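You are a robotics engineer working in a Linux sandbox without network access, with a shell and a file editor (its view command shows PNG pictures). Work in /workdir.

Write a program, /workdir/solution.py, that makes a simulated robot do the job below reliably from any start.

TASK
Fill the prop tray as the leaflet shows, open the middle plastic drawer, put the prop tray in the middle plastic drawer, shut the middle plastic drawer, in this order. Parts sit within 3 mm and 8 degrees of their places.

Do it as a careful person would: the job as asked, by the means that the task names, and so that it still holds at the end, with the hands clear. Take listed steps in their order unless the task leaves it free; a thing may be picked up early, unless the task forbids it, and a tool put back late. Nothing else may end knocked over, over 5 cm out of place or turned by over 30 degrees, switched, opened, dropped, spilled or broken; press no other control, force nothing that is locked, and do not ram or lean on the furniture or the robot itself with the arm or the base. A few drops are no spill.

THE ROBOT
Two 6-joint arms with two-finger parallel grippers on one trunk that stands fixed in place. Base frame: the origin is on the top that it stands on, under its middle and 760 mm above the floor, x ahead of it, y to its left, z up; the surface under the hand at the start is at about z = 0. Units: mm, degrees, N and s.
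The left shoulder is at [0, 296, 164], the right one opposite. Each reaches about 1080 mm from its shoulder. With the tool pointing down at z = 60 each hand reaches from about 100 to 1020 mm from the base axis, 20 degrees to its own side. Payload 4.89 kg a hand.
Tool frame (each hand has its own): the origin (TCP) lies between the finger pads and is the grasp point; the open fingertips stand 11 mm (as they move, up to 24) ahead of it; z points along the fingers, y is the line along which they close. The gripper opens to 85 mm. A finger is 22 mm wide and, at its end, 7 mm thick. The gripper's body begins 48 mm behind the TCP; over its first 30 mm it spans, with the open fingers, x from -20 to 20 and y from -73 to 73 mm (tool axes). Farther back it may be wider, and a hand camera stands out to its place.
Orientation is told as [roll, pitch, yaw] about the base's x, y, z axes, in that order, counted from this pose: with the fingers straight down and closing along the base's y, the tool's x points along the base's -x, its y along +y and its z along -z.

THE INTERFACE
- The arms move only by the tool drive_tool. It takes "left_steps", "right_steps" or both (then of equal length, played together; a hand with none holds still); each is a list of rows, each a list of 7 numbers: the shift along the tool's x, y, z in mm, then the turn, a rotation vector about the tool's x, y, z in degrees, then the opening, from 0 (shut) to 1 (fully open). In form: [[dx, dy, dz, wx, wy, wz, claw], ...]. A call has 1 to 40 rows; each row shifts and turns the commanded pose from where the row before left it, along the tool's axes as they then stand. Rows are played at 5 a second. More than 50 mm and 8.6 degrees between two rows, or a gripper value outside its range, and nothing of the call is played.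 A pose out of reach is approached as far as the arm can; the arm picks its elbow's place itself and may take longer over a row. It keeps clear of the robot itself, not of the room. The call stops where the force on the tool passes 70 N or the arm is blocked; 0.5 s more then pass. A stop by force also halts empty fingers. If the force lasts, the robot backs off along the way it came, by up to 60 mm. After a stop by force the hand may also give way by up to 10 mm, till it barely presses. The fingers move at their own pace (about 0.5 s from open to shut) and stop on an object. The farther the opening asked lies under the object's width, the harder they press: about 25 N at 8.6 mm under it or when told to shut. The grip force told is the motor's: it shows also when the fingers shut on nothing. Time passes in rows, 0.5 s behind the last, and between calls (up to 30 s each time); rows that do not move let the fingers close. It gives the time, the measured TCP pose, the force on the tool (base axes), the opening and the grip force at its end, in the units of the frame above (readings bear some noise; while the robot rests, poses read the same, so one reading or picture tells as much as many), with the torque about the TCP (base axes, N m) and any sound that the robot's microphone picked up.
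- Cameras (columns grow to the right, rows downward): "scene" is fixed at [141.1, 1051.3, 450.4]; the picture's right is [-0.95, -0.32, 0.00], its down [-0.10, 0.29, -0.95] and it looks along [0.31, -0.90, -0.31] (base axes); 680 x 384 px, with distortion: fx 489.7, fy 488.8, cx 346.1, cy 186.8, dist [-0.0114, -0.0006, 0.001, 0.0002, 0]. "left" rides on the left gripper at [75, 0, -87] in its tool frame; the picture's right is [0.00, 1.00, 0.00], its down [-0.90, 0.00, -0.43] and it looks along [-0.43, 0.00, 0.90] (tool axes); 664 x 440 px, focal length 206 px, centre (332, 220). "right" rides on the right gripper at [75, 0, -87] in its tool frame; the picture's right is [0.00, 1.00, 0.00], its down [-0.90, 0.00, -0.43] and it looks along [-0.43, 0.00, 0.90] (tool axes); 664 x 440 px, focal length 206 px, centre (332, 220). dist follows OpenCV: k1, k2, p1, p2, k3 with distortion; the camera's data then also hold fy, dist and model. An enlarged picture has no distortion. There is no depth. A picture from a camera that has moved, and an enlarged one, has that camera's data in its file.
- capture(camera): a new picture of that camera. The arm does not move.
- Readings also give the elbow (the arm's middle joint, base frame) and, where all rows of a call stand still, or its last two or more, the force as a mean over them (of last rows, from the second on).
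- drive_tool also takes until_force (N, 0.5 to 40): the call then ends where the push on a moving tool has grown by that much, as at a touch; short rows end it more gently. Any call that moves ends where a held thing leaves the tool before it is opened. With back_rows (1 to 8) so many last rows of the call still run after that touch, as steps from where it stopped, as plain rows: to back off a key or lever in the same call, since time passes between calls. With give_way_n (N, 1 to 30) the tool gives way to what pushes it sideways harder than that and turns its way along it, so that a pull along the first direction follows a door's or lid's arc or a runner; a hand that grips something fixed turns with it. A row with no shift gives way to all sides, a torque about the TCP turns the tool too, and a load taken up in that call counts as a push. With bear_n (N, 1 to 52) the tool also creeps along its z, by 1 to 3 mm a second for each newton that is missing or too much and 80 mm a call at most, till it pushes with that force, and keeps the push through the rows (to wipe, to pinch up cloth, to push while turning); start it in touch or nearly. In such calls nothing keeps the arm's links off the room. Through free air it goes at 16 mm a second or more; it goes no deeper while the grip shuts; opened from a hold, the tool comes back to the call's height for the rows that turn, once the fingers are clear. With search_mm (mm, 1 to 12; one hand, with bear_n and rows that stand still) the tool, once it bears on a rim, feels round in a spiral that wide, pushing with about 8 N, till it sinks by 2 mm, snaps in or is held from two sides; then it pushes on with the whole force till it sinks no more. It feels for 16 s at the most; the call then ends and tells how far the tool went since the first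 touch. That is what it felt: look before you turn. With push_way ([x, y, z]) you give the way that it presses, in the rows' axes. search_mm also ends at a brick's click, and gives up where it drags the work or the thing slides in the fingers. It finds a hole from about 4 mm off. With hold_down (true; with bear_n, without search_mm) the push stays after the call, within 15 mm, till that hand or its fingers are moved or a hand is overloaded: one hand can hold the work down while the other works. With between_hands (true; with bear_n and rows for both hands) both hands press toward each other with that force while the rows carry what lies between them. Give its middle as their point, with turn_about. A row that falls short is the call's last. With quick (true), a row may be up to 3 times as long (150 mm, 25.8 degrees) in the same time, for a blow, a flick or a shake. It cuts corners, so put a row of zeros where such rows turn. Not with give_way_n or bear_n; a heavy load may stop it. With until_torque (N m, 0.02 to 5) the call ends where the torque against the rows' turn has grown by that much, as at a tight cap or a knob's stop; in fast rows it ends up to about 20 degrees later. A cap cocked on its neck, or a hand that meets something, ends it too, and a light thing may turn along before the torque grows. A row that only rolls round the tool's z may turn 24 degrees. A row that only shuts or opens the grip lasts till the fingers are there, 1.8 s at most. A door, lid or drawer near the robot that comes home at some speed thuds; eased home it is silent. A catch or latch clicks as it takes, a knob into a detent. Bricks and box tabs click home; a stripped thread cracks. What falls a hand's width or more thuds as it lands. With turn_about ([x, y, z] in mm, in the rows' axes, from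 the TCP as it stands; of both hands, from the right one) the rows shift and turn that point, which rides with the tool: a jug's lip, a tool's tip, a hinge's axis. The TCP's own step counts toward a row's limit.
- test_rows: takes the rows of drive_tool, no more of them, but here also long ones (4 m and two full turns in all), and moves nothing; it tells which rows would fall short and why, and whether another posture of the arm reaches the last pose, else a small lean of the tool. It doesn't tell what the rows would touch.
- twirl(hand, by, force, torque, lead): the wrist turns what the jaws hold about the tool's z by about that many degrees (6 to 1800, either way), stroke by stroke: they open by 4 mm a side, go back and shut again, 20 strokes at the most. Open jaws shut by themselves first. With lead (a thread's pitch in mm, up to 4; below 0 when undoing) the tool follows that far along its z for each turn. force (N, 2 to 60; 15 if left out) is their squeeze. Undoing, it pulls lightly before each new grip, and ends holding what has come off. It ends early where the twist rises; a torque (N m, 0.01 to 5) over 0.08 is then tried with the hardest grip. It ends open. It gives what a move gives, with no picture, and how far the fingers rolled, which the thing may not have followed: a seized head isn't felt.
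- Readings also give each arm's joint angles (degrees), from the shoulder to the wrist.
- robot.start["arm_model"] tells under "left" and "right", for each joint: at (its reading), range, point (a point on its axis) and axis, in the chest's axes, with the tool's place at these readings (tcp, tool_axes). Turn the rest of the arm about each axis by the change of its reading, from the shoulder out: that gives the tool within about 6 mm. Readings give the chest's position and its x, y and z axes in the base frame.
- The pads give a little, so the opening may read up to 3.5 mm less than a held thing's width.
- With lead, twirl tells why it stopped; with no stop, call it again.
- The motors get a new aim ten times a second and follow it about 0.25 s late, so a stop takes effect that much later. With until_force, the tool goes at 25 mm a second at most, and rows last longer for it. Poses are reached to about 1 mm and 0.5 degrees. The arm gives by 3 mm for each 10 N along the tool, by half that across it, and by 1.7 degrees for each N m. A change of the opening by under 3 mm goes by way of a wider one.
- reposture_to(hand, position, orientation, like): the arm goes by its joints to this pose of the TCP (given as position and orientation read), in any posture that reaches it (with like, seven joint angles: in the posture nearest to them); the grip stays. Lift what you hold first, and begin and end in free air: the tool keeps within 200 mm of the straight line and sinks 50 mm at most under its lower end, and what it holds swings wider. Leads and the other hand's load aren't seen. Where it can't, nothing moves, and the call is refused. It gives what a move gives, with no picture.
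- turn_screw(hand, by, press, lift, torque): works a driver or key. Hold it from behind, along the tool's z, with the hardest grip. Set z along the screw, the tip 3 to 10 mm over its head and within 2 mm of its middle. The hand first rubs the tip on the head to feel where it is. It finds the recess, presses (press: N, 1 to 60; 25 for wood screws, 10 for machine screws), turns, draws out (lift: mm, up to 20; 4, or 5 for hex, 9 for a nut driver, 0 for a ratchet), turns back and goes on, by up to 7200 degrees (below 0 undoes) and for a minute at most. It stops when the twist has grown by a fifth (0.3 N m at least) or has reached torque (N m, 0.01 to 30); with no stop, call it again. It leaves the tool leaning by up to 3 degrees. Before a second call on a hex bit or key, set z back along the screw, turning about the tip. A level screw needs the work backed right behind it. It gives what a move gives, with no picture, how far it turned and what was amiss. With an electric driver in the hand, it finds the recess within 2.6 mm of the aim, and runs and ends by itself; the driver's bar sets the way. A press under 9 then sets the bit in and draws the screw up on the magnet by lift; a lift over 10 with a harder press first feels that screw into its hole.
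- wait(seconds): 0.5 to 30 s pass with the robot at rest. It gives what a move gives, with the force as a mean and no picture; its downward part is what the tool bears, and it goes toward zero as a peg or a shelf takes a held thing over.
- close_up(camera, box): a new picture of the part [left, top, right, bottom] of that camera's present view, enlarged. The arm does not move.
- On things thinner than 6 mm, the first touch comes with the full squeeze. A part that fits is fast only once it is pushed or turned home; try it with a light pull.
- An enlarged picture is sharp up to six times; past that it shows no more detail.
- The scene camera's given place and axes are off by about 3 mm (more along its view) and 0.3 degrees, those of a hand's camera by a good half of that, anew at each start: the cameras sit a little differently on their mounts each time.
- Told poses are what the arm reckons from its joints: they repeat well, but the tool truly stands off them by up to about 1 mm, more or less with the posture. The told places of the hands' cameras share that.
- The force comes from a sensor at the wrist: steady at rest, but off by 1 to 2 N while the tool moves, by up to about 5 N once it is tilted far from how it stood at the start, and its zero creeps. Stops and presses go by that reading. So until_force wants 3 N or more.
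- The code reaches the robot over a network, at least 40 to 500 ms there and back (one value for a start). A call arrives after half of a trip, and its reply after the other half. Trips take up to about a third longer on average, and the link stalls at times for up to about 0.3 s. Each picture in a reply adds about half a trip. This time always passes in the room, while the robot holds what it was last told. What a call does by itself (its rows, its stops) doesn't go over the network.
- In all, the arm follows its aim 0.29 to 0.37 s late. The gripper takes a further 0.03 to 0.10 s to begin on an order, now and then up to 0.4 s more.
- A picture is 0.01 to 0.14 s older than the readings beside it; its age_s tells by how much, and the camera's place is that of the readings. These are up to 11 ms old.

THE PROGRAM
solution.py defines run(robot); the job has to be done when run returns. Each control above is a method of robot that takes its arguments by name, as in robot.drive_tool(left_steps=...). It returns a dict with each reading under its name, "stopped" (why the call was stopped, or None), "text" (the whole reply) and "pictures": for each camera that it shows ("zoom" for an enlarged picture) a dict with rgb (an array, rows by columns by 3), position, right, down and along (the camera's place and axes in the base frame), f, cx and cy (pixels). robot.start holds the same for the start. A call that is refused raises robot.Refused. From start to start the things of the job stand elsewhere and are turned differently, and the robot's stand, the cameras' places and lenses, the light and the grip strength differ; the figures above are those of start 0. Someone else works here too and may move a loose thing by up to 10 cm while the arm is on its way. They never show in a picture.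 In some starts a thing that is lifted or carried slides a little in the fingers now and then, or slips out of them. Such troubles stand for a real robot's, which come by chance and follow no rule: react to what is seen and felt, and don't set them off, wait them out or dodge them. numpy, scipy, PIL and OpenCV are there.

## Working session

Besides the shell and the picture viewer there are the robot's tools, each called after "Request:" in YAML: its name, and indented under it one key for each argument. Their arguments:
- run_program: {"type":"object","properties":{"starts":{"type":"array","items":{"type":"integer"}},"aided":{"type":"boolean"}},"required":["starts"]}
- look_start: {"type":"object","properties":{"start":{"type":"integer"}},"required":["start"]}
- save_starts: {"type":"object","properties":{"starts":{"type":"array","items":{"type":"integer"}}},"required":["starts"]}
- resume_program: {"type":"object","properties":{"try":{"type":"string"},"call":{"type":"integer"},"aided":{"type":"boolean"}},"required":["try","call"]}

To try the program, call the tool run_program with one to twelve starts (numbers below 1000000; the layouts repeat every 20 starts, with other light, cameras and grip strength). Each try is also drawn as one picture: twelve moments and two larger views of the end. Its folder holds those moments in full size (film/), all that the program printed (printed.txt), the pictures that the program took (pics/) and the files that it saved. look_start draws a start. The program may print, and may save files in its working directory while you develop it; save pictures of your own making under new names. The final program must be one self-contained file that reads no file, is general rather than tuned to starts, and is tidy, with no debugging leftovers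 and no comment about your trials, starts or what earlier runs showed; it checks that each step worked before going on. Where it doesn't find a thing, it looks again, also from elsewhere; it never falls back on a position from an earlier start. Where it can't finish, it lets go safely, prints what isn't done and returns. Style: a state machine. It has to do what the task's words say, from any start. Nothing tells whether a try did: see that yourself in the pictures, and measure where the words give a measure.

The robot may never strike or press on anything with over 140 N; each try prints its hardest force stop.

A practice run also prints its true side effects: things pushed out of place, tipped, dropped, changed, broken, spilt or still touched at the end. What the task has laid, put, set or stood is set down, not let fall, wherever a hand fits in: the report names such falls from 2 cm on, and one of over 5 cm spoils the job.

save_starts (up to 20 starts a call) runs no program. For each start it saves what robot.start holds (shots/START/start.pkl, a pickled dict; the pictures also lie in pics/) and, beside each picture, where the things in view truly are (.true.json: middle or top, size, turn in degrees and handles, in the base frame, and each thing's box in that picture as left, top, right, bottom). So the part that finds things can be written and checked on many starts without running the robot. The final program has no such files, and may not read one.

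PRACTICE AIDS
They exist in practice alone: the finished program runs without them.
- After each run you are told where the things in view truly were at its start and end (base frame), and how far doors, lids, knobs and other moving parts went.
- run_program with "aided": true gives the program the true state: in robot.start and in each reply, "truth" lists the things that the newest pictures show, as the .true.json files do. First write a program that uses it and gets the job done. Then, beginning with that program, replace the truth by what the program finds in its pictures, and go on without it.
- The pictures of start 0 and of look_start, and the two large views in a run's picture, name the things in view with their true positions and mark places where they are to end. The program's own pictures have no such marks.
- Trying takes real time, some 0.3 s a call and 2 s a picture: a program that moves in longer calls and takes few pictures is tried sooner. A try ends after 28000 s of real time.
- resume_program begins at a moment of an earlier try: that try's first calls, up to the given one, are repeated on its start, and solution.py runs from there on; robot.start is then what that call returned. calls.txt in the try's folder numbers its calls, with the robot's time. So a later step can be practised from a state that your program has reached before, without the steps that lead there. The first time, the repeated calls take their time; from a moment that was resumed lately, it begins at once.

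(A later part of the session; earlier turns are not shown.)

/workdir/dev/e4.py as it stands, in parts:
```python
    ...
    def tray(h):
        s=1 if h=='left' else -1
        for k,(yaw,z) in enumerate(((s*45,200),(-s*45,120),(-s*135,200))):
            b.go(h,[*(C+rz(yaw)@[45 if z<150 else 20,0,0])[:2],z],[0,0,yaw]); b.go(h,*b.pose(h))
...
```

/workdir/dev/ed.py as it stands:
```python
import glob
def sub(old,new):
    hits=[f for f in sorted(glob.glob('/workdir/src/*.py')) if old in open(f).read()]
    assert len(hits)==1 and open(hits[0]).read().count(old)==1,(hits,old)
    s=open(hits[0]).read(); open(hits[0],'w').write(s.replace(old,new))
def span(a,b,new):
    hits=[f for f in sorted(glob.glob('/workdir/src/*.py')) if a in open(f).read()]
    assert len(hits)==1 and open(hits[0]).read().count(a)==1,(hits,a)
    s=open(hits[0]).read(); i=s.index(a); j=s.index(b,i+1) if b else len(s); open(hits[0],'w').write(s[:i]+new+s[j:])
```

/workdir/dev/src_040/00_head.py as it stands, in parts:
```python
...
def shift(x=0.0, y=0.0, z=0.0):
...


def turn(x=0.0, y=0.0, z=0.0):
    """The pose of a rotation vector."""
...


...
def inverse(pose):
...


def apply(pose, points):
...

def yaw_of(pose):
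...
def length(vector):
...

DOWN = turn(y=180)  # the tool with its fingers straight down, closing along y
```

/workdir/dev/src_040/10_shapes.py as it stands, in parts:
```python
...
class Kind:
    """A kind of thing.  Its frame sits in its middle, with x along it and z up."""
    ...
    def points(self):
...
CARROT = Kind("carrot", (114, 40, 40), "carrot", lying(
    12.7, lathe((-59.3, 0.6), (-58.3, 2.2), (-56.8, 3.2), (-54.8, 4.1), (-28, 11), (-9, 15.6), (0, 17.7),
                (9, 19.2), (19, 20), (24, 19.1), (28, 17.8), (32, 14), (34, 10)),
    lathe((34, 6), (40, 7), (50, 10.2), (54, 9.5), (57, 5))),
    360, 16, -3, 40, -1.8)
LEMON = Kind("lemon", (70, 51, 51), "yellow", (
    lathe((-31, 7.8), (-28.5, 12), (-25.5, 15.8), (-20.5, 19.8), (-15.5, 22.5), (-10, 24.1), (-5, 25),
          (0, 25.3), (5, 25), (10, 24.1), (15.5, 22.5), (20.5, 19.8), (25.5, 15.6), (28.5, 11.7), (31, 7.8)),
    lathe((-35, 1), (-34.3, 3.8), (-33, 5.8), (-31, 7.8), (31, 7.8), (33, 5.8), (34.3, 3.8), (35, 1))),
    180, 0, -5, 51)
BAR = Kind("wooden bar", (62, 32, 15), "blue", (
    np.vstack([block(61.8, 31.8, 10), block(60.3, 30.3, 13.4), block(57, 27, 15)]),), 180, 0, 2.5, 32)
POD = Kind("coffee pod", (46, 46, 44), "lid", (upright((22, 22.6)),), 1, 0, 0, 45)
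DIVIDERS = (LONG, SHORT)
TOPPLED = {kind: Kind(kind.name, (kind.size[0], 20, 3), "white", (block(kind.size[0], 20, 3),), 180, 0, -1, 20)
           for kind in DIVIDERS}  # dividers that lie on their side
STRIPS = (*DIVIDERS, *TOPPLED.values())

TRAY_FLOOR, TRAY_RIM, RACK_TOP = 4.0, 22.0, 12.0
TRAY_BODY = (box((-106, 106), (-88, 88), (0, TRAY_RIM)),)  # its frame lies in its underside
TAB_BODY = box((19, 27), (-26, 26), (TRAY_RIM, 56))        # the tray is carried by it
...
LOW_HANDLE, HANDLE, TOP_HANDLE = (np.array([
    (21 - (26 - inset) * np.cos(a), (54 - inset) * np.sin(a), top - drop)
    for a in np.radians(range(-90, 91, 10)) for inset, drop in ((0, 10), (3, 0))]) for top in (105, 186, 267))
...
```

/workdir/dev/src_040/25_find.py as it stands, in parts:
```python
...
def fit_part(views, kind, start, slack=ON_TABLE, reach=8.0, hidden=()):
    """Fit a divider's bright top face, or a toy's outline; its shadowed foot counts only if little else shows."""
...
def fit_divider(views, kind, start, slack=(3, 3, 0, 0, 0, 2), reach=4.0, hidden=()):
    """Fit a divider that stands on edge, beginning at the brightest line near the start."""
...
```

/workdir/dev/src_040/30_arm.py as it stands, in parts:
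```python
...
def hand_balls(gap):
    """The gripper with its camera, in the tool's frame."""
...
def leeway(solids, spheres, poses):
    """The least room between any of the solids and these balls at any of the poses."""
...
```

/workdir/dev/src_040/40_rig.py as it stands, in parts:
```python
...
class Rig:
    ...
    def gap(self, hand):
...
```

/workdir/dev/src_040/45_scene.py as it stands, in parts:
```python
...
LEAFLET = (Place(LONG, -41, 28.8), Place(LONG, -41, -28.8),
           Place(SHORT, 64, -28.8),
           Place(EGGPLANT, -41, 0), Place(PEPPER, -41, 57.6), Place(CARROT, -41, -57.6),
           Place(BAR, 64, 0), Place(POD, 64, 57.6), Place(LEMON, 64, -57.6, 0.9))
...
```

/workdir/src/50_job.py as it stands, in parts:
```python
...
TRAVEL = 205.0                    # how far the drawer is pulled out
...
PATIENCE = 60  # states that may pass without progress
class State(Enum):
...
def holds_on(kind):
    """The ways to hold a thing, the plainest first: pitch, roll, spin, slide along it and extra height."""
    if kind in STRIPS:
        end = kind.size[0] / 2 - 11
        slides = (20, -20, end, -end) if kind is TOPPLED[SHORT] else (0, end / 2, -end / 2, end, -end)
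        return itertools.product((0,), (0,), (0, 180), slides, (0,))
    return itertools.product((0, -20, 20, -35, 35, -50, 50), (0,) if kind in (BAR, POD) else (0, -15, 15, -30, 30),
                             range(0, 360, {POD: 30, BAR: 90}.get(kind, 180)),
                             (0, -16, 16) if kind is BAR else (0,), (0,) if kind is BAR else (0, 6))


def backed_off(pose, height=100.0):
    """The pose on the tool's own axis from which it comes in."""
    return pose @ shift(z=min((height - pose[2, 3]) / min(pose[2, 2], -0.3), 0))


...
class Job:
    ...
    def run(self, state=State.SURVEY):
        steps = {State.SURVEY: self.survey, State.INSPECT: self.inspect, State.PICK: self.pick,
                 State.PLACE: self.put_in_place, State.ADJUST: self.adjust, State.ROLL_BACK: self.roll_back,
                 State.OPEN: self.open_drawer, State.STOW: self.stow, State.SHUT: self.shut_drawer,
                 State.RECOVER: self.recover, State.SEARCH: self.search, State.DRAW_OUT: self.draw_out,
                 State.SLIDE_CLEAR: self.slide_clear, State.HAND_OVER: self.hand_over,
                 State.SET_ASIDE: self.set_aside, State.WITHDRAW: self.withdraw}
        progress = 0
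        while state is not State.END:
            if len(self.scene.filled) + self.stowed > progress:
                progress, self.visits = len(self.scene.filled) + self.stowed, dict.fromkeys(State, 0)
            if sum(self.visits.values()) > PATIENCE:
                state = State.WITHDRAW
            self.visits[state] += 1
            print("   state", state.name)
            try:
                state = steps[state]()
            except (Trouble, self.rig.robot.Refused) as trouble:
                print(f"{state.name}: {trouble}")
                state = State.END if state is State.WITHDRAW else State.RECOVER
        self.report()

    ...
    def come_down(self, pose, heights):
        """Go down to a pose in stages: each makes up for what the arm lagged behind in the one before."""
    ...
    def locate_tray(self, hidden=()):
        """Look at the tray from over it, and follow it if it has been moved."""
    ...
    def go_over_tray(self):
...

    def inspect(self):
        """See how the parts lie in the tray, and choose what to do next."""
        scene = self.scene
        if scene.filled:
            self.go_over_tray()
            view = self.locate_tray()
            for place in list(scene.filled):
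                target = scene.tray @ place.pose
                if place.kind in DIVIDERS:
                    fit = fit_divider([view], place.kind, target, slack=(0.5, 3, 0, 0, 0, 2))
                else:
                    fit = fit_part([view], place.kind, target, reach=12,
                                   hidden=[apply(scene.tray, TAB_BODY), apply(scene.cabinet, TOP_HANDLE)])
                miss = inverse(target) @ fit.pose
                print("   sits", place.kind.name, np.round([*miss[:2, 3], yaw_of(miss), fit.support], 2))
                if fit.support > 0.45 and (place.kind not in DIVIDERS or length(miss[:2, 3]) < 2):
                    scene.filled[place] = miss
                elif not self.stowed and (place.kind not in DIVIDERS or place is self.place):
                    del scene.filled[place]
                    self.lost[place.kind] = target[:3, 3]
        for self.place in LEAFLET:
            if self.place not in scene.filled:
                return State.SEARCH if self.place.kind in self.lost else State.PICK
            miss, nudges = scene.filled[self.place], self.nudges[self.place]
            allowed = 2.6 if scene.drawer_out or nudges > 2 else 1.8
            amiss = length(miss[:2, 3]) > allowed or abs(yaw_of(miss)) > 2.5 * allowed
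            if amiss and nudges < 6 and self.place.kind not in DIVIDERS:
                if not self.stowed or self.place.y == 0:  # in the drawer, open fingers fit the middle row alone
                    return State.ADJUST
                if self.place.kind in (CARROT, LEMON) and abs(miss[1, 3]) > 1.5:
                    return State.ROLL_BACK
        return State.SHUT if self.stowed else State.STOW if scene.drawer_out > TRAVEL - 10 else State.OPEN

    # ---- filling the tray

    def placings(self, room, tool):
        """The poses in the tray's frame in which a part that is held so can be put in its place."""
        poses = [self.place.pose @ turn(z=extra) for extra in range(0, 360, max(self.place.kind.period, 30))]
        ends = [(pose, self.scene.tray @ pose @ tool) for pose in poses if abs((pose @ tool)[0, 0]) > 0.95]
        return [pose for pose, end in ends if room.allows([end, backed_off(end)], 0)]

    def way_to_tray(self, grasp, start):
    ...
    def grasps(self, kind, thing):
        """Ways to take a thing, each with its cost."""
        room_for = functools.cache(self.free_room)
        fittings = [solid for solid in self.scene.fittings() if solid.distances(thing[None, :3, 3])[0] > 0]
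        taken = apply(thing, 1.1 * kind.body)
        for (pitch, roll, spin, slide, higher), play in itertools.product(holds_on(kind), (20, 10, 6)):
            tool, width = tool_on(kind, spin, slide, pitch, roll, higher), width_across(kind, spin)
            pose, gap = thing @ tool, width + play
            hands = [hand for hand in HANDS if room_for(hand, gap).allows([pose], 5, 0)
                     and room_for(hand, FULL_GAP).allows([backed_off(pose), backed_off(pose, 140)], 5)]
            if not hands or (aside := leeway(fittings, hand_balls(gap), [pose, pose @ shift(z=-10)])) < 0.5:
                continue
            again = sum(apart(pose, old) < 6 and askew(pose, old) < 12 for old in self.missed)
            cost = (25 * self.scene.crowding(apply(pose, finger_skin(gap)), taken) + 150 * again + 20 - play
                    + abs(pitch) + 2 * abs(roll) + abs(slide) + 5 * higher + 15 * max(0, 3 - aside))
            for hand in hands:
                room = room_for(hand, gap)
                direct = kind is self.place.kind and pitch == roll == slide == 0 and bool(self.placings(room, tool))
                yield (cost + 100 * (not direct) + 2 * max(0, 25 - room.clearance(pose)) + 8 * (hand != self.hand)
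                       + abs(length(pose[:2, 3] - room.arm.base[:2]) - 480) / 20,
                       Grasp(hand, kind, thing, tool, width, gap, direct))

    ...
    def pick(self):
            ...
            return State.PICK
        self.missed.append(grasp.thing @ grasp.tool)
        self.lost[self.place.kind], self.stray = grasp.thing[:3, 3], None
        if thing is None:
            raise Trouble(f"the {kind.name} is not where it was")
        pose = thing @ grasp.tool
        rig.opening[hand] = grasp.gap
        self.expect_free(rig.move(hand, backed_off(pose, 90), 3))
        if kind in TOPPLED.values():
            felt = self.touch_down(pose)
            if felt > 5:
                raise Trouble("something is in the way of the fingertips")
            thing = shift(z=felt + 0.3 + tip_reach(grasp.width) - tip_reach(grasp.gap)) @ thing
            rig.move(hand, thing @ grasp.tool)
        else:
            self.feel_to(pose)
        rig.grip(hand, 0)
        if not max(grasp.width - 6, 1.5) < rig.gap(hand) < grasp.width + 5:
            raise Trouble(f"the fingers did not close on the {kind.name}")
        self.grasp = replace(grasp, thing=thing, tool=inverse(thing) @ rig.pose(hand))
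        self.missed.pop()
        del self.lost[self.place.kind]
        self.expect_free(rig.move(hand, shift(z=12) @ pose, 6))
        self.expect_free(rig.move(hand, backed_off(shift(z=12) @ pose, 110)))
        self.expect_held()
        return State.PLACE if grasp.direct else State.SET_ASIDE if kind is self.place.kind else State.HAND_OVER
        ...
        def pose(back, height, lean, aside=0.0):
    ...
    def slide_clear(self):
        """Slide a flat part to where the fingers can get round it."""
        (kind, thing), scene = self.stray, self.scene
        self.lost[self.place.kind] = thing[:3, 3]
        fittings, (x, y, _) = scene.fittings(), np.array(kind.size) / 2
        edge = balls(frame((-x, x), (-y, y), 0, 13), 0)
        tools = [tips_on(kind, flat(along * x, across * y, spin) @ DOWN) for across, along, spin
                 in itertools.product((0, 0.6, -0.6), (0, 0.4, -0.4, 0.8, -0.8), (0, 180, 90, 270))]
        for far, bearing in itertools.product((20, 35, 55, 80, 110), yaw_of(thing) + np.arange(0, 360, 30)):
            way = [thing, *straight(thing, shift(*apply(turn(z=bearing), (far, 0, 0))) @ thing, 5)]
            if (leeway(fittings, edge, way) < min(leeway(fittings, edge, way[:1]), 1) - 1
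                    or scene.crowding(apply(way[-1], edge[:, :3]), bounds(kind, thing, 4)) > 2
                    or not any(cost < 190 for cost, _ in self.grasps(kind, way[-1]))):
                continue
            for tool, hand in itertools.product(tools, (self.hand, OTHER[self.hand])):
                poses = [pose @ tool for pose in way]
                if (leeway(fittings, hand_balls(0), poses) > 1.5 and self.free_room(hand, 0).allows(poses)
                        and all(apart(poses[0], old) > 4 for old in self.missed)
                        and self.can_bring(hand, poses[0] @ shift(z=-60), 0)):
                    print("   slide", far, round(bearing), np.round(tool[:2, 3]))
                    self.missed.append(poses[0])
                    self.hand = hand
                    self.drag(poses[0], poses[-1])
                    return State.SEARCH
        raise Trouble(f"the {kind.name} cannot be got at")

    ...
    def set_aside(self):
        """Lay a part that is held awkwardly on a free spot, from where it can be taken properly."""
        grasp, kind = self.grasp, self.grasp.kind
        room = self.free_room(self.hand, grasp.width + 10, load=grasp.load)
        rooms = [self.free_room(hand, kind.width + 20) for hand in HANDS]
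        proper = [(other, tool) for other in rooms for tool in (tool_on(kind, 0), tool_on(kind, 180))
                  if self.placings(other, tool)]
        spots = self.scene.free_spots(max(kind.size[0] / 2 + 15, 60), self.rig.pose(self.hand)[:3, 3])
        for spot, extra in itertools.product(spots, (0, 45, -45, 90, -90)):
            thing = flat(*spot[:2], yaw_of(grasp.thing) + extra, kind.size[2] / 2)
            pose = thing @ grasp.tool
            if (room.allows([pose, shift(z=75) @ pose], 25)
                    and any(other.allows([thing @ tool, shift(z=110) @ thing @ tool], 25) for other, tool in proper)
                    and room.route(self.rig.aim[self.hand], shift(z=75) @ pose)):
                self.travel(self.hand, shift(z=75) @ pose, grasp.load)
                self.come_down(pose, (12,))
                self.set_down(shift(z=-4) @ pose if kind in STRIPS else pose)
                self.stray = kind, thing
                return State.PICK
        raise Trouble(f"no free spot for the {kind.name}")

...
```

```bash
cd /workdir && cat src/20_vision.py
```

```text
# ---------------------------------------------------------------- pictures

MOUNT = shift(75, 0, -87.5) @ turn(y=-25.5) @ turn(z=90)  # a hand camera in its tool's frame
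LENS_F, LENS_CENTRE = 206.0, np.array([332.0, 220.0])


def between(values, low, high):
    return (values > low) & (values < high)


class View:
    """A picture from a hand camera; `mount` is where that camera truly sits on the tool."""

    def __init__(self, picture, mount=MOUNT, gap=FULL_GAP):
        told = shift(*picture["position"])
        told[:3, :3] = np.column_stack([picture["right"], picture["down"], picture["along"]])
        self.tool = told @ inverse(MOUNT)
        self.pose = self.tool @ mount
        self.f = picture["f"]
        self.centre = np.array([picture["cx"], picture["cy"]]) - 0.5
        self.rgb = cv2.GaussianBlur(np.asarray(picture["rgb"], np.float32) / 255, (0, 0), 0.8)
        self.shape = self.rgb.shape[:2]
        self.tint = self.rgb - 0.9 * self.rgb.mean(axis=2, keepdims=True)
        red, _, blue = cv2.split(self.rgb)
        self.shades = {"redness": np.log(red + 0.08), "blueness": np.log(blue + 0.08), "coolness": 2 * (blue - red)}
        self.open = ~self._gripper_mask(gap)
        self._paints = self._classify()

    def project(self, points):
        local = apply(inverse(self.pose), points)
        return self.centre + self.f * local[..., :2] / np.maximum(local[..., 2:], 1.0)

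    def lift(self, pixels, z):
        """Where the rays of these pixels meet the level z."""
        slopes = (np.asarray(pixels, float) - self.centre) / self.f
        rays = slopes @ self.pose[:3, :2].T + self.pose[:3, 2]
        return self.pose[:3, 3] + rays * (z - self.pose[2, 3]) / np.minimum(rays[..., 2:], -1e-3)

    def sample(self, image, pixels):
        """Values of an image at an (n, m, 2) or (n, 2) array of pixels; zero outside it."""
        grid = np.asarray(pixels, np.float32)
        if grid.ndim == 2:
            return ndimage.map_coordinates(np.asarray(image, np.float32), grid.T[::-1], order=1)
        return cv2.remap(np.asarray(image, np.float32), grid, None, cv2.INTER_LINEAR)

    def cover(self, hulls, pose=np.eye(4), grow=0):
        """The pixels that these convex pieces cover."""
        mask = np.zeros(self.shape, np.uint8)
        for hull in hulls:
            corners = np.clip(self.project(apply(pose, hull)), -2e4, 2e4)
            polygon = cv2.convexHull(np.round(corners).astype(np.int32))
            cv2.fillConvexPoly(mask, polygon, 1)
            if grow:
                cv2.polylines(mask, [polygon], True, 1, 2 * int(grow) + 1)
        return mask > 0

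    def paint(self, name):
        return self._paints[name]

    def _gripper_mask(self, gap):
        tip, half = tip_reach(gap), gap / 2
        back = np.vstack([box((-8, 8), (half, half + 13), (tip - 7,)), box((-12, 12), (half, half + 16), (tip - 38,))])
        links = np.vstack([box((-20, 20), (half, half + 34), (tip - 39,)), box((-20, 20), (8, 75), (-70,))])
        pieces = [*finger_pads(gap), back, links, back * (1, -1, 1), links * (1, -1, 1),
                  box((-20, 25), (-40, 40), (-54, -70))]
        return self.cover(pieces, self.tool, 2 + self.f / 150)

    def _classify(self):
        """Colour classes, judged against the table top nearby, since light and cameras differ."""
        hue, sat, val = cv2.split(cv2.cvtColor(self.rgb, cv2.COLOR_RGB2HSV))
        hue = wrap(hue - 140) + 140
        plain = between(hue, 28.5, 40) & between(sat, 0.5, 0.86) & (val > 0.25) & self.open
        d_hue, d_sat, d_val = (hue - self._local_mean(hue, plain, 33.5), sat - self._local_mean(sat, plain, 0.68),
                               val / self._local_mean(val, plain, 0.67))
        d_hue = np.where((val > 0.97) & (d_hue > 0), np.maximum(d_hue - 4, 0), d_hue)
        green = between(hue, 62, 175) & (sat > 0.3) & (val > 0.06)
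        orange = between(d_hue, -20, -4.5) & (sat > 0.76) & (d_val > 0.4)
        table = between(d_hue, -6.5, 6) & (d_sat > -0.2) & (d_val > 0.25) & ~orange
        return {
            "table": table,
            "thing": ~table,
            "carrot": orange | green,
            "red": between(hue, -18, 13) & (sat > 0.55) & (d_val > 0.25),
            "yellow": between(d_hue, 5, 28) & (sat > 0.8) & (d_val > 0.45),
            "lid": between(d_hue, 2.5, 70) & between(sat, 0.25, 0.8) & ((d_val > 1.06) | between(d_hue, 7, 35)),
            "blue": between(hue, 195, 224) & (sat > 0.55) & (d_val > 0.12),
            "violet": between(hue, 226, 300) & (sat > 0.3) & (val > 0.04),
            "slate": (d_val < 0.92) & ((sat < 0.36) | (between(hue, 160, 226) & (sat < 0.55))),
            "pale": (d_sat < -0.14) & (d_val > 0.5),
            "wood": (d_sat < -0.14) & (d_val > 0.5) & (sat > 0.22),
            "white": (sat < 0.3) & (d_val > 0.62),
            "finger": (sat * d_val < 0.42) & (d_val < 0.75),
        }

    def _local_mean(self, channel, where, usual):
        def spread(image):
            return cv2.GaussianBlur(cv2.resize(image, (83, 55), interpolation=cv2.INTER_AREA), (0, 0), self.f / 50)
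        weight = where.astype(np.float32)
        typical = np.median(channel[where]) if where.sum() > 500 else usual
        mean = (spread(channel * weight) + 0.02 * typical) / (spread(weight) + 0.02)
        return cv2.resize(mean.astype(np.float32), self.shape[::-1])


# ---------------------------------------------------------------- fitting outlines

@dataclass
class Fit:
    pose: np.ndarray
    support: float  # the share of the visible outline that lies on an edge in the pictures
    seen: float     # the share of the outline that is visible


def outline(view, hulls, pose, spacing=2.0):
    """Points on the outline of convex pieces, with the outward normals in the picture."""
    polygons, found = [], []
    for hull in hulls:
        points = apply(pose, hull)
        pixels = view.project(points)
        order = cv2.convexHull(pixels.astype(np.float32), returnPoints=False).ravel()
        points, pixels = points[order], pixels[order]
        sides = np.roll(pixels, -1, axis=0) - pixels
        spans = np.linalg.norm(sides, axis=1) + 1e-9
        normals = sides[:, ::-1] * (1, -1) / spans[:, None]
        ends = np.cumsum(spans)
        step = max(spacing * view.f / length(points.mean(0) - view.pose[:3, 3]), 1.5, ends[-1] / 600)
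        marks = np.arange(step / 2, ends[-1], step)
        side = np.searchsorted(ends, marks)
        share = 1 - (ends[side] - marks) / spans[side]
        found.append((points[side] + share[:, None] * (np.roll(points, -1, axis=0) - points)[side], normals[side]))
        polygons.append((normals, np.sum(normals * pixels, axis=1)))
    kept = []
    for index, (points, normals) in enumerate(found):
        beside = view.project(points) + 0.3 * normals
        free = np.ones(len(points), bool)
        for walls, offsets in polygons[:index] + polygons[index + 1:]:
            free &= (beside @ walls.T - offsets).max(axis=1, initial=-1) > 0
        kept.append((points[free], normals[free]))
    return np.vstack([k[0] for k in kept]), np.vstack([k[1] for k in kept])


def peak_of(curves):
    """Where each row has its highest point, finer than a sample."""
    rows = np.arange(len(curves))
    best = 1 + np.argmax(curves[:, 1:-1], axis=1)
    before, at, after = (curves[rows, best + k] for k in (-1, 0, 1))
    return best + np.clip(0.5 * (after - before) / np.maximum(2 * at - before - after, 1e-9), -0.5, 0.5)


def find_edges(view, paint, pixels, normals, reach):
    """How far along each normal the paint ends, in pixels, and whether it does so within reach."""
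    steps = np.arange(-np.ceil(reach) - 5, np.ceil(reach) + 5.1, 0.5)
    lines = pixels[:, None] + steps[:, None] * normals[:, None]
    rows = np.arange(len(pixels))
    nearness = np.clip(1 - 0.4 * (steps / reach) ** 2, 0, None) * (np.abs(steps) < reach + 1)
    if paint in view.shades:
        fall = -ndimage.gaussian_filter1d(view.sample(view.shades[paint], lines), 1.2, axis=1, order=1)
        return steps[0] + peak_of(fall * nearness) / 2, (fall * nearness).max(axis=1) > 0.008
    fall = -ndimage.gaussian_filter1d(view.sample(view.paint(paint), lines), 4, axis=1, order=1, mode="nearest")
    rough = np.argmax(fall * nearness, axis=1)
    change = np.linalg.norm(ndimage.gaussian_filter1d(view.sample(view.tint, lines), 1.2, axis=1, order=1), axis=2)
    window = np.exp(-((steps - steps[rough][:, None]) / 3.5) ** 4)
    return steps[0] + peak_of(change * window) / 2, fall[rows, rough] > 0.05


ON_TABLE = (30, 30, 0, 0, 0, 30)  # how far a pose may be off: along, then about its own x, y and z


def fit_outline(views, hulls, paint, start, slack=ON_TABLE, reach=8.0, hidden=(), within=0.8, above=-np.inf):
    """Move a shape from its start pose until its outline lies on the edges in the views.

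    Left out are the parts that the `hidden` hulls cover and those lower than `above` in the shape's frame.
    """
    scale = np.array(slack, float) * (1, 1, 1, *np.radians([1, 1, 1]))
    usable = [view.open & ~view.cover(hidden, grow=2) for view in views]
    pose, total, support, seen = start, np.zeros(6), 0.0, 0.0
    for span in np.geomspace(reach, 1.5 * within, 5).repeat(2):
        slopes, misses, weights, good, visible, count = [], [], [], 0, 0, 0
        for view, mask in zip(views, usable):
            points, normals = outline(view, hulls, pose)
            pixels = view.project(points)
            count += len(points)
            keep = np.minimum(view.sample(mask, pixels - 4 * normals), view.sample(mask, pixels + 4 * normals)) > 0.99
            keep &= apply(inverse(pose), points)[:, 2] > above
            if not keep.any():
                continue
            points, normals, pixels = points[keep], normals[keep], pixels[keep]
            local = apply(inverse(view.pose), points)
            grain = np.maximum(local[:, 2], 20) / view.f
            offsets, found = find_edges(view, paint, pixels, normals, max(span / np.median(grain), 2.5))
            found &= view.sample(mask, pixels + (offsets[:, None] + 2) * normals) > 0.99
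            outward = np.column_stack([normals, -np.sum(normals * local[:, :2], axis=1) / (grain * view.f)])
            outward = outward @ view.pose[:3, :3].T @ pose[:3, :3]
            miss = offsets * grain
            slopes.append(np.hstack([outward, np.cross(apply(inverse(pose), points), outward)]) * scale)
            misses.append(miss)
            weights.append(found / (1 + (miss / np.maximum(span / 3, 0.7 * grain)) ** 2) ** 2 / (0.3 + grain ** 2))
            good += np.sum(found & (np.abs(miss) < np.maximum(within, 1.2 * grain)))
            visible += len(points)
        if visible < 8:
            return Fit(pose, 0.0, 0.0)
        slopes, misses, weights = np.vstack(slopes), np.hstack(misses), np.hstack(weights)
        step = np.linalg.solve((slopes.T * weights) @ slopes + np.eye(6), (slopes.T * weights) @ misses - total)
        total += step
        pose = pose @ shift(*(step * scale)[:3]) @ turn(*np.degrees(step * scale)[3:])
        support, seen = good / visible, visible / count
    return Fit(pose, float(support), float(seen))


FINGER_BOX = [202, 190, 462, 362]  # the part of a hand camera's view that shows the open fingers


def fit_mount(picture):
    """Where a camera truly sits on its tool, from a picture of the open fingers."""
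    view = View(picture)
    backs = [box((-8, 16), (side * 49, side * 70), (-2, -30)) for side in (-1, 1)]
    view.open = ~view.cover(backs, view.tool)
    view.open[int(view.project(apply(view.tool, (0, 0, -18)))[1]):] = False
    fit = fit_outline([view], finger_pads(FULL_GAP), "finger", view.tool, (3, 3, 3, 0, 0, 0.3), 5, within=0.3)
    return Fit(inverse(fit.pose) @ view.pose, fit.support, fit.seen)
```

```bash
cd /workdir && rm -rf dev/src_044 && cp -r src dev/src_044 && cat > dev/p1.py <<'EOF'
exec(open('dev/ed.py').read())
# 1 set aside
sub('''                self.come_down(pose, (12,))
''','''                self.come_down(pose, (30,))
''')
# 2 grasps
sub('''            if not hands or (aside := leeway(fittings, hand_balls(gap), [pose, pose @ shift(z=-10)])) < 0.5:
                continue
''','''            fingers = np.vstack([hand_balls(gap), hand_balls(width)])
            if not hands or (aside := leeway(fittings, fingers, [pose, pose @ shift(z=-10)])) < 0.5:
                continue
''')
sub('''< rig.gap(hand) < grasp.width + 5:''','''< rig.gap(hand) < grasp.width + (1.5 if min(kind.size) < 20 else 5):''')
# 3
sub('itertools.product((20, 35, 55, 80, 110), yaw','itertools.product((5, 10, 20, 35, 55, 80, 110), yaw')
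# 6
sub('''            if sum(self.visits.values()) > PATIENCE:
''','''            if sum(self.visits.values()) > PATIENCE + 10 * (self.grasp is not None or state is State.RECOVER):
''')
sub('''            except (Trouble, self.rig.robot.Refused) as trouble:''','''            except Exception as trouble:  # also a refused call: whatever it is, the hands must get clear''')
EOF
python3 dev/p1.py; cat src/30_arm.py | sed -n 1,199p; grep -h -o "gap [0-9.]* [0-9.]*" /dev/null; for r in runs/0{36,39,40}_*; do grep -E "^   grasp|pick r n2|pick l n2" $r/log.txt | sed -E 's/^   grasp ([a-z ]*) (left|right).*/\1/; s/.*gap ([0-9.]*) .*/\1/' | tr '\n' ' '; echo; done | sed 's/ divider//g; s/wooden //g; s/coffee //g' | python3 -c "
import sys,collections
d=collections.defaultdict(list)
for l in sys.stdin:
    for w in l.split():
        if w[0].isalpha(): k=w
        else: d[k].append(float(w))
for k,v in d.items(): print(k,min(v),max(v),len(v))
"
```

```text
# ---------------------------------------------------------------- the arms and what they keep clear of

def cross(a, b):
    return np.array([a[1] * b[2] - a[2] * b[1], a[2] * b[0] - a[0] * b[2], a[0] * b[1] - a[1] * b[0]])


def balls(points, radius):
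    """Rows of x, y, z and radius."""
    return np.column_stack([points, np.broadcast_to(radius, len(points))])


def moved(pose, spheres):
    return balls(apply(pose, spheres[:, :3]), spheres[:, 3])


def hand_balls(gap):
    """The gripper with its camera, in the tool's frame."""
    half, tip, knuckle = gap / 2, tip_reach(gap), -68 - gap / 4
    finger = [(7, half + 3.5, tip - 4, 4), (4, half + 6.5, tip - 13, 7), (4, half + 6.5, tip - 27, 7),
              (8, half + 8, tip - 47, 12), (6, half + 22, tip - 50, 10),
              (5, half / 2 + 41, (tip - 50 + knuckle) / 2, 11), (3, 54 + gap / 12, knuckle, 13)]
    body = [(0, -18, -78, 27), (0, 18, -78, 27), (0, 0, -118, 41), (0, 0, -150, 41), (0, 0, -182, 42),
            (0, 0, -214, 42), (82, 0, -101, 24), (52, 0, -116, 14), (-42, 0, -96, 20), (-42, 0, -116, 20)]
    return np.array([(a * x, b * y, z, r) for x, y, z, r in finger for a in (-1, 1) for b in (-1, 1)] + body)


class Arm:
    """One arm, worked out as a right arm (the left one is its mirror image)."""

    def __init__(self, model, chest):
        points = np.array(model["point"]) + chest
        across = np.array(model["axis"][1])
        self.base = points[0]
        self.mirror = np.array([1.0, -np.sign(self.base[1]), 1.0])
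        sideways = (points - self.base) @ across
        planar = points - np.outer(sideways, across)
        self.shoulder_side, self.elbow_side, self.wrist_side = np.abs(sideways[[1, 3, 5]])
        self.upper, self.fore = length(planar[3] - planar[1]), length(planar[4] - planar[3])
        to_tcp = np.array(model["tcp"]) + chest - points[5]
        self.wrist, self.tool = abs(to_tcp @ model["axis"][5]), abs(to_tcp @ model["axis"][6])
        self.limits = np.delete(np.array(model["range"], float), 2, axis=0) + (2, -2)
        self.limits[2, 0], self.limits[4] = 10, (20, 145)  # short of stretching out and of folding the wrist up
        self.flipped = False  # whether the wrist stands over a level tool, instead of hanging under it

    def posture(self, pose):
        """The arm as balls with its tool at this pose, and the least travel left in a joint; None if out of reach."""
        x, z = pose[:3, 0] * self.mirror, pose[:3, 2] * self.mirror
        hub = (pose[:3, 3] - self.base) * self.mirror - self.tool * z
        radius = np.hypot(hub[0], hub[1])
        if radius < self.wrist_side + 30:
            return None
        pan = np.arctan2(hub[1], hub[0]) - np.arcsin(self.wrist_side / radius)
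        out, side = np.array([np.cos(pan), np.sin(pan), 0.0]), np.array([-np.sin(pan), np.cos(pan), 0.0])
        link = unit(cross(side, z) if self.flipped else cross(z, side))
        wrist = hub - self.wrist * link
        r, h = wrist @ out, wrist[2]
        cosine = (r * r + h * h - self.upper ** 2 - self.fore ** 2) / (2 * self.upper * self.fore)
        if abs(cosine) > 1:
            return None
        bend = np.arccos(cosine)
        lean = np.arctan2(r, h) - np.arctan2(self.fore * np.sin(bend), self.upper + self.fore * cosine)
        joints = np.degrees([pan, lean, bend, lean + bend + np.arctan2(link[2], link @ out),
                             np.arccos(z @ side), np.arctan2(cross(link, -x) @ z, link @ -x)])
        travel = min((joints - self.limits[:, 0]).min(), (self.limits[:, 1] - joints).min())
        elbow = self.upper * (np.sin(lean) * out + np.cos(lean) * UP)
        knee = r * out + h * UP + self.elbow_side * side
        chain = np.vstack([
            balls([hub, hub - 22 * z, (hub + wrist) / 2, wrist - 20 * link, (wrist + knee) / 2, knee - 20 * side], 50),
            balls(np.linspace(knee, elbow + self.elbow_side * side, 8), (46, 46, 46, 46, 46, 46, 52, 70)),
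            balls(np.linspace(elbow, 0 * UP, 6) + self.shoulder_side * side, (78, 58, 58, 58, 58, 78)),
            balls([0 * UP, -100 * UP], 78)])
        return balls(chain[:, :3] * self.mirror + self.base, chain[:, 3]), travel


def spacing(first, second):
    """The least room between two sets of balls."""
    return (np.linalg.norm(first[:, None, :3] - second[:, :3], axis=2) - first[:, 3:] - second[:, 3]).min()


class Solid:
    """A convex obstacle."""
    FACETS = np.array([unit(v) for v in itertools.product(range(-2, 3), repeat=3) if 2 in np.abs(v)])

    def __init__(self, points, pose=np.eye(4)):
        self.normals = np.vstack([self.FACETS, ConvexHull(points).equations[:, :3]]) @ pose[:3, :3].T
        self.offsets = (apply(pose, points) @ self.normals.T).max(axis=0)

    def distances(self, points):
        return (points @ self.normals.T - self.offsets).max(axis=1)

    def spacing(self, spheres):
        return (self.distances(spheres[:, :3]) - spheres[:, 3]).min()


def leeway(solids, spheres, poses):
    """The least room between any of the solids and these balls at any of the poses."""
    spheres = np.vstack([moved(pose, spheres) for pose in poses])
    return min(solid.spacing(spheres) for solid in solids)


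CAMERA_POSTS = {"post": box((50, 225), (-780, -600), (0, 530)),  # they stand by the robot's trunk
                "mast": box((-200, 15), (-25, 25), (0, 900)),
                "foot": np.vstack([box((-200, 68), (-28, 28), (0, 86)), box((-35, 35), (-50, 50), (0, 48))])}
CLUTTER_TOP = 68.0  # nothing loose on the table is higher
NO_LOAD = np.zeros((0, 4))


def lean_and_twist(pose):
    """A tool's pose as a turn about the upright, followed by a lean (a rotation vector)."""
    axis = cross(-UP, pose[:3, 2])
    lean = unit(axis) * np.degrees(np.arctan2(length(axis), -pose[2, 2]))
    return lean, yaw_of(turn(*-lean) @ pose @ DOWN)


def shares(rows, ease=0):
    """How much of a way is done after each row; easing in and out takes so many rows more."""
    count = int(max(np.ceil(rows), 1)) + ease
    paces = np.minimum(np.minimum(np.arange(count) + 1, count - np.arange(count)), ease + 1)
    return np.cumsum(paces) / paces.sum()


def blend(start, goal, share):
    return shift(*(goal - start)[:3, 3] * share) @ start @ turn(*rotation_of(inverse(start) @ goal) * share)


def straight(start, goal, step=30.0, angle=7.0):
    """Poses from start (left out) to goal."""
    return [blend(start, goal, share) for share in shares(max(apart(start, goal) / step, askew(start, goal) / angle))]


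def swing(start, goal, centre, long_way):
    """Poses that lead round a centre from start (left out) to goal, easing in and out."""
    ends = []
    for pose in (start, goal):
        x, y, _ = pose[:3, 3] - centre
        lean, twist = lean_and_twist(pose)
        ends.append(np.array([np.hypot(x, y), np.arctan2(y, x), pose[2, 3], twist, *lean]))
    change = ends[1] - ends[0]
    change[3] = wrap(change[3]) - long_way * np.copysign(360, wrap(change[3]))
    far = length(change[:3] * (1, max(ends[0][0], ends[1][0]), 1))
    poses = []
    for share in shares(max(far / 40, (abs(change[3]) + length(change[4:])) / 8), 1):
        radius, bearing, z, twist, *lean = ends[0] + share * change
        poses.append(shift(centre[0] + radius * np.cos(bearing), centre[1] + radius * np.sin(bearing), z)
                     @ turn(*lean) @ turn(z=twist) @ DOWN)
    return poses


class Room:
    """Tells where one hand may be, with its fingers as they stand and what it holds, and finds it a way."""

    def __init__(self, arm, other_arm, solids, gap=FULL_GAP, load=NO_LOAD):
        self.arm, self.other_arm, self.solids = arm, other_arm, list(solids)
        self.hand = np.vstack([hand_balls(gap), load])

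    def lowest(self, pose):
        return (self.hand[:, :3] @ pose[2, :3] - self.hand[:, 3]).min() + pose[2, 3]

    def raised(self, pose, floor):
        return shift(z=max(0.0, floor - self.lowest(pose))) @ pose

    def clearance(self, pose):
        """The least room round hand and arm; the arm is asked for more, since it is known less well."""
        posture = self.arm.posture(pose)
        if posture is None:
            return -np.inf
        (arm, travel), hand = posture, moved(pose, self.hand)
        body = np.vstack([hand, arm + (0, 0, 0, 5)])
        return min(3 * travel, spacing(body, self.other_arm) - 20, spacing(hand, arm[6:]), spacing(arm[:6], arm[14:]),
                   (arm[:6, 2] - arm[:6, 3]).min() - CLUTTER_TOP, *(solid.spacing(body) for solid in self.solids))

    def allows(self, poses, margin=8.0, floor=-np.inf):
        return all(self.lowest(pose) >= floor and self.clearance(pose) >= margin for pose in poses)

    def route(self, start, goal, floor=CLUTTER_TOP):
        """Poses that lead up, over and down from start to goal, as low as there is room; None if there are none."""
        if self.clearance(goal) < 0:
            return None
        tightest = min(self.clearance(start), self.clearance(goal), 24.0)
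        margin = max(min(tightest / 2, tightest - 2), -15.0)
        twists = [lean_and_twist(pose)[1] for pose in (start, goal)]
        detours = [[]] + [[flat(x, np.copysign(y, self.arm.base[1]), twist) @ DOWN for twist in twists]
                          for x, y in ((360, 170), (420, 0))]
        for stops, extra in itertools.product(detours, (6, 60, 140, 240, 330)):
            corners = [self.raised(pose, floor + extra) for pose in (start, *stops, goal)]
            path, descent = straight(start, corners[0]), straight(corners[-1], goal)
            if not self.allows(path + descent, margin):
                continue
            for a, b in zip(corners, corners[1:]):
                legs = (swing(a, b, self.arm.base, long_way) for long_way in (False, True))
                leg = next((leg for leg in legs if self.allows(leg, margin, floor)), None)
                if leg is None:
                    break
                path += leg
            else:
                return path + descent
        return None


long 2.7 4.3 26
short 2.7 2.9 11
carrot 39.4 39.8 17
bar 31.8 61.9 17
pod 45.1 45.3 14
lemon 50.4 50.9 14
eggplant 31.5 31.7 10
pepper 42.0 45.1 18
```

```bash
cd /workdir && cat > dev/p2.py <<'EOF'
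exec(open('dev/ed.py').read())
sub("(1.5 if min(kind.size) < 20 else 5)","(2.2 if min(kind.size) < 20 else 5)")
sub('''STRIPS = (*DIVIDERS, *TOPPLED.values())
''','''STRIPS = (*DIVIDERS, *TOPPLED.values())
TOPPLED[BAR] = Kind(BAR.name, (62, 15, 32), "blue", (BAR.points[:, (0, 2, 1)],), 180, 0, 0, 15)
''')
sub('''        if kind in TOPPLED.values():
            felt''','''        if kind.size[2] < 5:
            felt''')
span('''    return itertools.product((0, -20, 20, -35, 35, -50, 50), (0,) if kind in (BAR, POD)''','''

def backed_off''','''    pitches = (0, -20, 20, -35, 35, -50, 50)
    if kind in (BAR, TOPPLED[BAR]):
        return itertools.product(pitches, (0,), range(0, 360, 90), (0, -16, 16, -26, 26), (0,) if kind is BAR else (0, 8))
    rolls, spins = ((0,), range(0, 360, 30)) if kind is POD else ((0, -15, 15, -30, 30), (0, 180))
    return itertools.product(pitches, rolls, spins, (0,), (0, 6))
''')
span('''    def inspect(self):''','''    # ---- filling the tray''','''    def inspect(self):
        """See how the parts lie in the tray."""
        scene = self.scene
        if not scene.filled:
            return self.next_step()
        self.go_over_tray()
        view = self.locate_tray()
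        for place in list(scene.filled):
            target = scene.tray @ place.pose
            if place.kind in DIVIDERS:
                fit = fit_divider([view], place.kind, target, slack=(0.5, 3, 0, 0, 0, 2))
            else:
                fit = fit_part([view], place.kind, target, reach=12,
                               hidden=[apply(scene.tray, TAB_BODY), apply(scene.cabinet, TOP_HANDLE)])
            miss = inverse(target) @ fit.pose
            print("   sits", place.kind.name, np.round([*miss[:2, 3], yaw_of(miss), fit.support], 2))
            if fit.support > 0.45 and (place.kind not in DIVIDERS or length(miss[:2, 3]) < 2):
                scene.filled[place] = miss
            else:
                del scene.filled[place]
                self.lost[place.kind] = target[:3, 3]
        return self.next_step()

    def next_step(self):
        """First clear the tray of what lies about in it, then see to the places in the leaflet's order."""
        scene = self.scene
        astray = [place.kind for place in scene.unfilled()
                  if place.kind in self.lost and within(scene.tray, self.lost[place.kind], 106, 88)]
        if astray and not self.stowed:
            self.place = next(place for place in scene.unfilled() if place.kind is astray[-1])
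            return State.SEARCH
        for self.place in LEAFLET:
            if self.place not in scene.filled and not self.stowed:
                return State.SEARCH if self.place.kind in self.lost else State.PICK
            miss, nudges = scene.filled.get(self.place, np.eye(4)), self.nudges[self.place]
            allowed = 2.6 if scene.drawer_out or nudges > 2 else 1.8
            amiss = length(miss[:2, 3]) > allowed or abs(yaw_of(miss)) > 2.5 * allowed
            if amiss and nudges < 6 and self.place.kind not in DIVIDERS:
                if not self.stowed or self.place.y == 0:  # in the drawer, open fingers fit the middle row alone
                    return State.ADJUST
                if self.place.kind in (CARROT, LEMON) and abs(miss[1, 3]) > 1.5:
                    return State.ROLL_BACK
        return State.SHUT if self.stowed else State.STOW if scene.drawer_out > TRAVEL - 10 else State.OPEN

''')
sub('''DOWN = turn(y=180)''','''def within(pose, points, x, y):
    """Whether points lie over a rectangle that reaches so far to each side of a pose."""
    return (np.abs(apply(inverse(pose), points)[..., :2]) < (x, y)).all(axis=-1)


DOWN = turn(y=180)''')
EOF
python3 dev/p2.py; grep -n "within" src/*.py | cut -c1-170
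cat > dev/t61.py <<'EOF'
import glob,re,collections,numpy as np
D=collections.defaultdict(list)
for f in sorted(glob.glob('runs/03[689]_*/log.txt')+glob.glob('runs/040_*/log.txt')):
    st=0
    for l in open(f):
        if l.startswith('   stowed'): st=1
        m=re.match(r'   sits (.*) \[(.*)\]',l)
        if m: D[m[1],st].append((float(m[2].split()[-1]),f.split('/')[1][-2:],abs(float(m[2].split()[1]))))
for k,v in sorted(D.items()): print(k,len(v),[x[:2] for x in sorted(v)[:5]],sorted(x[2] for x in v)[-3:])
EOF
python3 dev/t61.py
```

```text
src/00_head.py:85:def within(pose, points, x, y):
src/20_vision.py:150:    """How far along each normal the paint ends, in pixels, and whether it does so within reach."""
src/20_vision.py:168:def fit_outline(views, hulls, paint, start, slack=ON_TABLE, reach=8.0, hidden=(), within=0.8, above=-np.inf):
src/20_vision.py:176:    for span in np.geomspace(reach, 1.5 * within, 5).repeat(2):
src/20_vision.py:197:            good += np.sum(found & (np.abs(miss) < np.maximum(within, 1.2 * grain)))
src/20_vision.py:218:    fit = fit_outline([view], finger_pads(FULL_GAP), "finger", view.tool, (3, 3, 3, 0, 0, 0.3), 5, within=0.3)
src/25_find.py:63:    return best_fit(views, LEAFLET_SHEET, "white", starts, 0.3, reach=25, within=3)
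src/50_job.py:369:                  if place.kind in self.lost and within(scene.tray, self.lost[place.kind], 106, 88)]
src/50_job.py:508:            fit = fit_outline([view], kind.hulls, "redness", thing, (10, 0.3, 0, 0, 0, 0.3), 5, within=0.6)
src/50_job.py:671:        """Carry the tray into the drawer, if possible with the toys that roll at the front, within reach."""
('carrot', 0) 99 [(0.79, '41'), (0.8, '41'), (0.81, '41'), (0.96, '55'), (0.97, '40')] [2.42, 3.11, 3.15]
('carrot', 1) 36 [(0.98, '41'), (0.98, '44'), (0.98, '44'), (0.98, '44'), (0.98, '44')] [3.04, 3.09, 3.19]
('coffee pod', 0) 54 [(0.61, '43'), (0.64, '43'), (0.65, '43'), (0.65, '43'), (0.71, '50')] [1.49, 1.5, 1.57]
('coffee pod', 1) 23 [(0.37, '44'), (0.62, '43'), (0.62, '43'), (0.63, '43'), (0.63, '43')] [1.39, 1.42, 2.26]
('eggplant', 0) 143 [(0.96, '43'), (0.96, '46'), (0.97, '42'), (0.97, '45'), (0.97, '50')] [1.42, 2.35, 3.75]
('eggplant', 1) 36 [(0.98, '43'), (0.98, '44'), (0.99, '43'), (0.99, '44'), (0.99, '44')] [1.8, 1.81, 3.66]
('lemon', 0) 29 [(0.9, '41'), (0.97, '43'), (0.98, '43'), (1.0, '40'), (1.0, '40')] [3.75, 3.78, 3.78]
('lemon', 1) 36 [(0.86, '56'), (0.87, '50'), (0.87, '53'), (0.88, '40'), (0.88, '41')] [3.61, 3.65, 3.66]
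('long divider', 0) 386 [(0.62, '41'), (0.72, '50'), (0.73, '43'), (0.73, '50'), (0.74, '43')] [1.11, 1.18, 1.22]
('long divider', 1) 72 [(0.94, '41'), (0.94, '47'), (0.95, '49'), (0.97, '42'), (0.97, '43')] [0.88, 0.88, 0.89]
('pepper', 0) 120 [(0.9, '43'), (0.91, '43'), (0.92, '43'), (0.93, '43'), (0.94, '56')] [0.87, 0.87, 0.92]
('pepper', 1) 36 [(0.93, '58'), (0.94, '44'), (0.94, '44'), (0.94, '44'), (0.94, '46')] [1.12, 1.14, 1.16]
('short divider', 0) 163 [(0.82, '43'), (0.91, '41'), (0.91, '41'), (0.91, '43'), (0.91, '50')] [0.83, 0.84, 0.97]
('short divider', 1) 36 [(0.22, '44'), (0.25, '44'), (0.25, '44'), (0.26, '44'), (0.27, '44')] [2.65, 3.46, 3.55]
('wooden bar', 0) 76 [(0.96, '59'), (0.97, '40'), (0.97, '40'), (0.97, '45'), (0.97, '45')] [1.43, 1.45, 1.47]
('wooden bar', 1) 36 [(0.6, '44'), (0.6, '44'), (0.62, '44'), (0.62, '44'), (0.62, '44')] [1.63, 1.64, 1.67]
```

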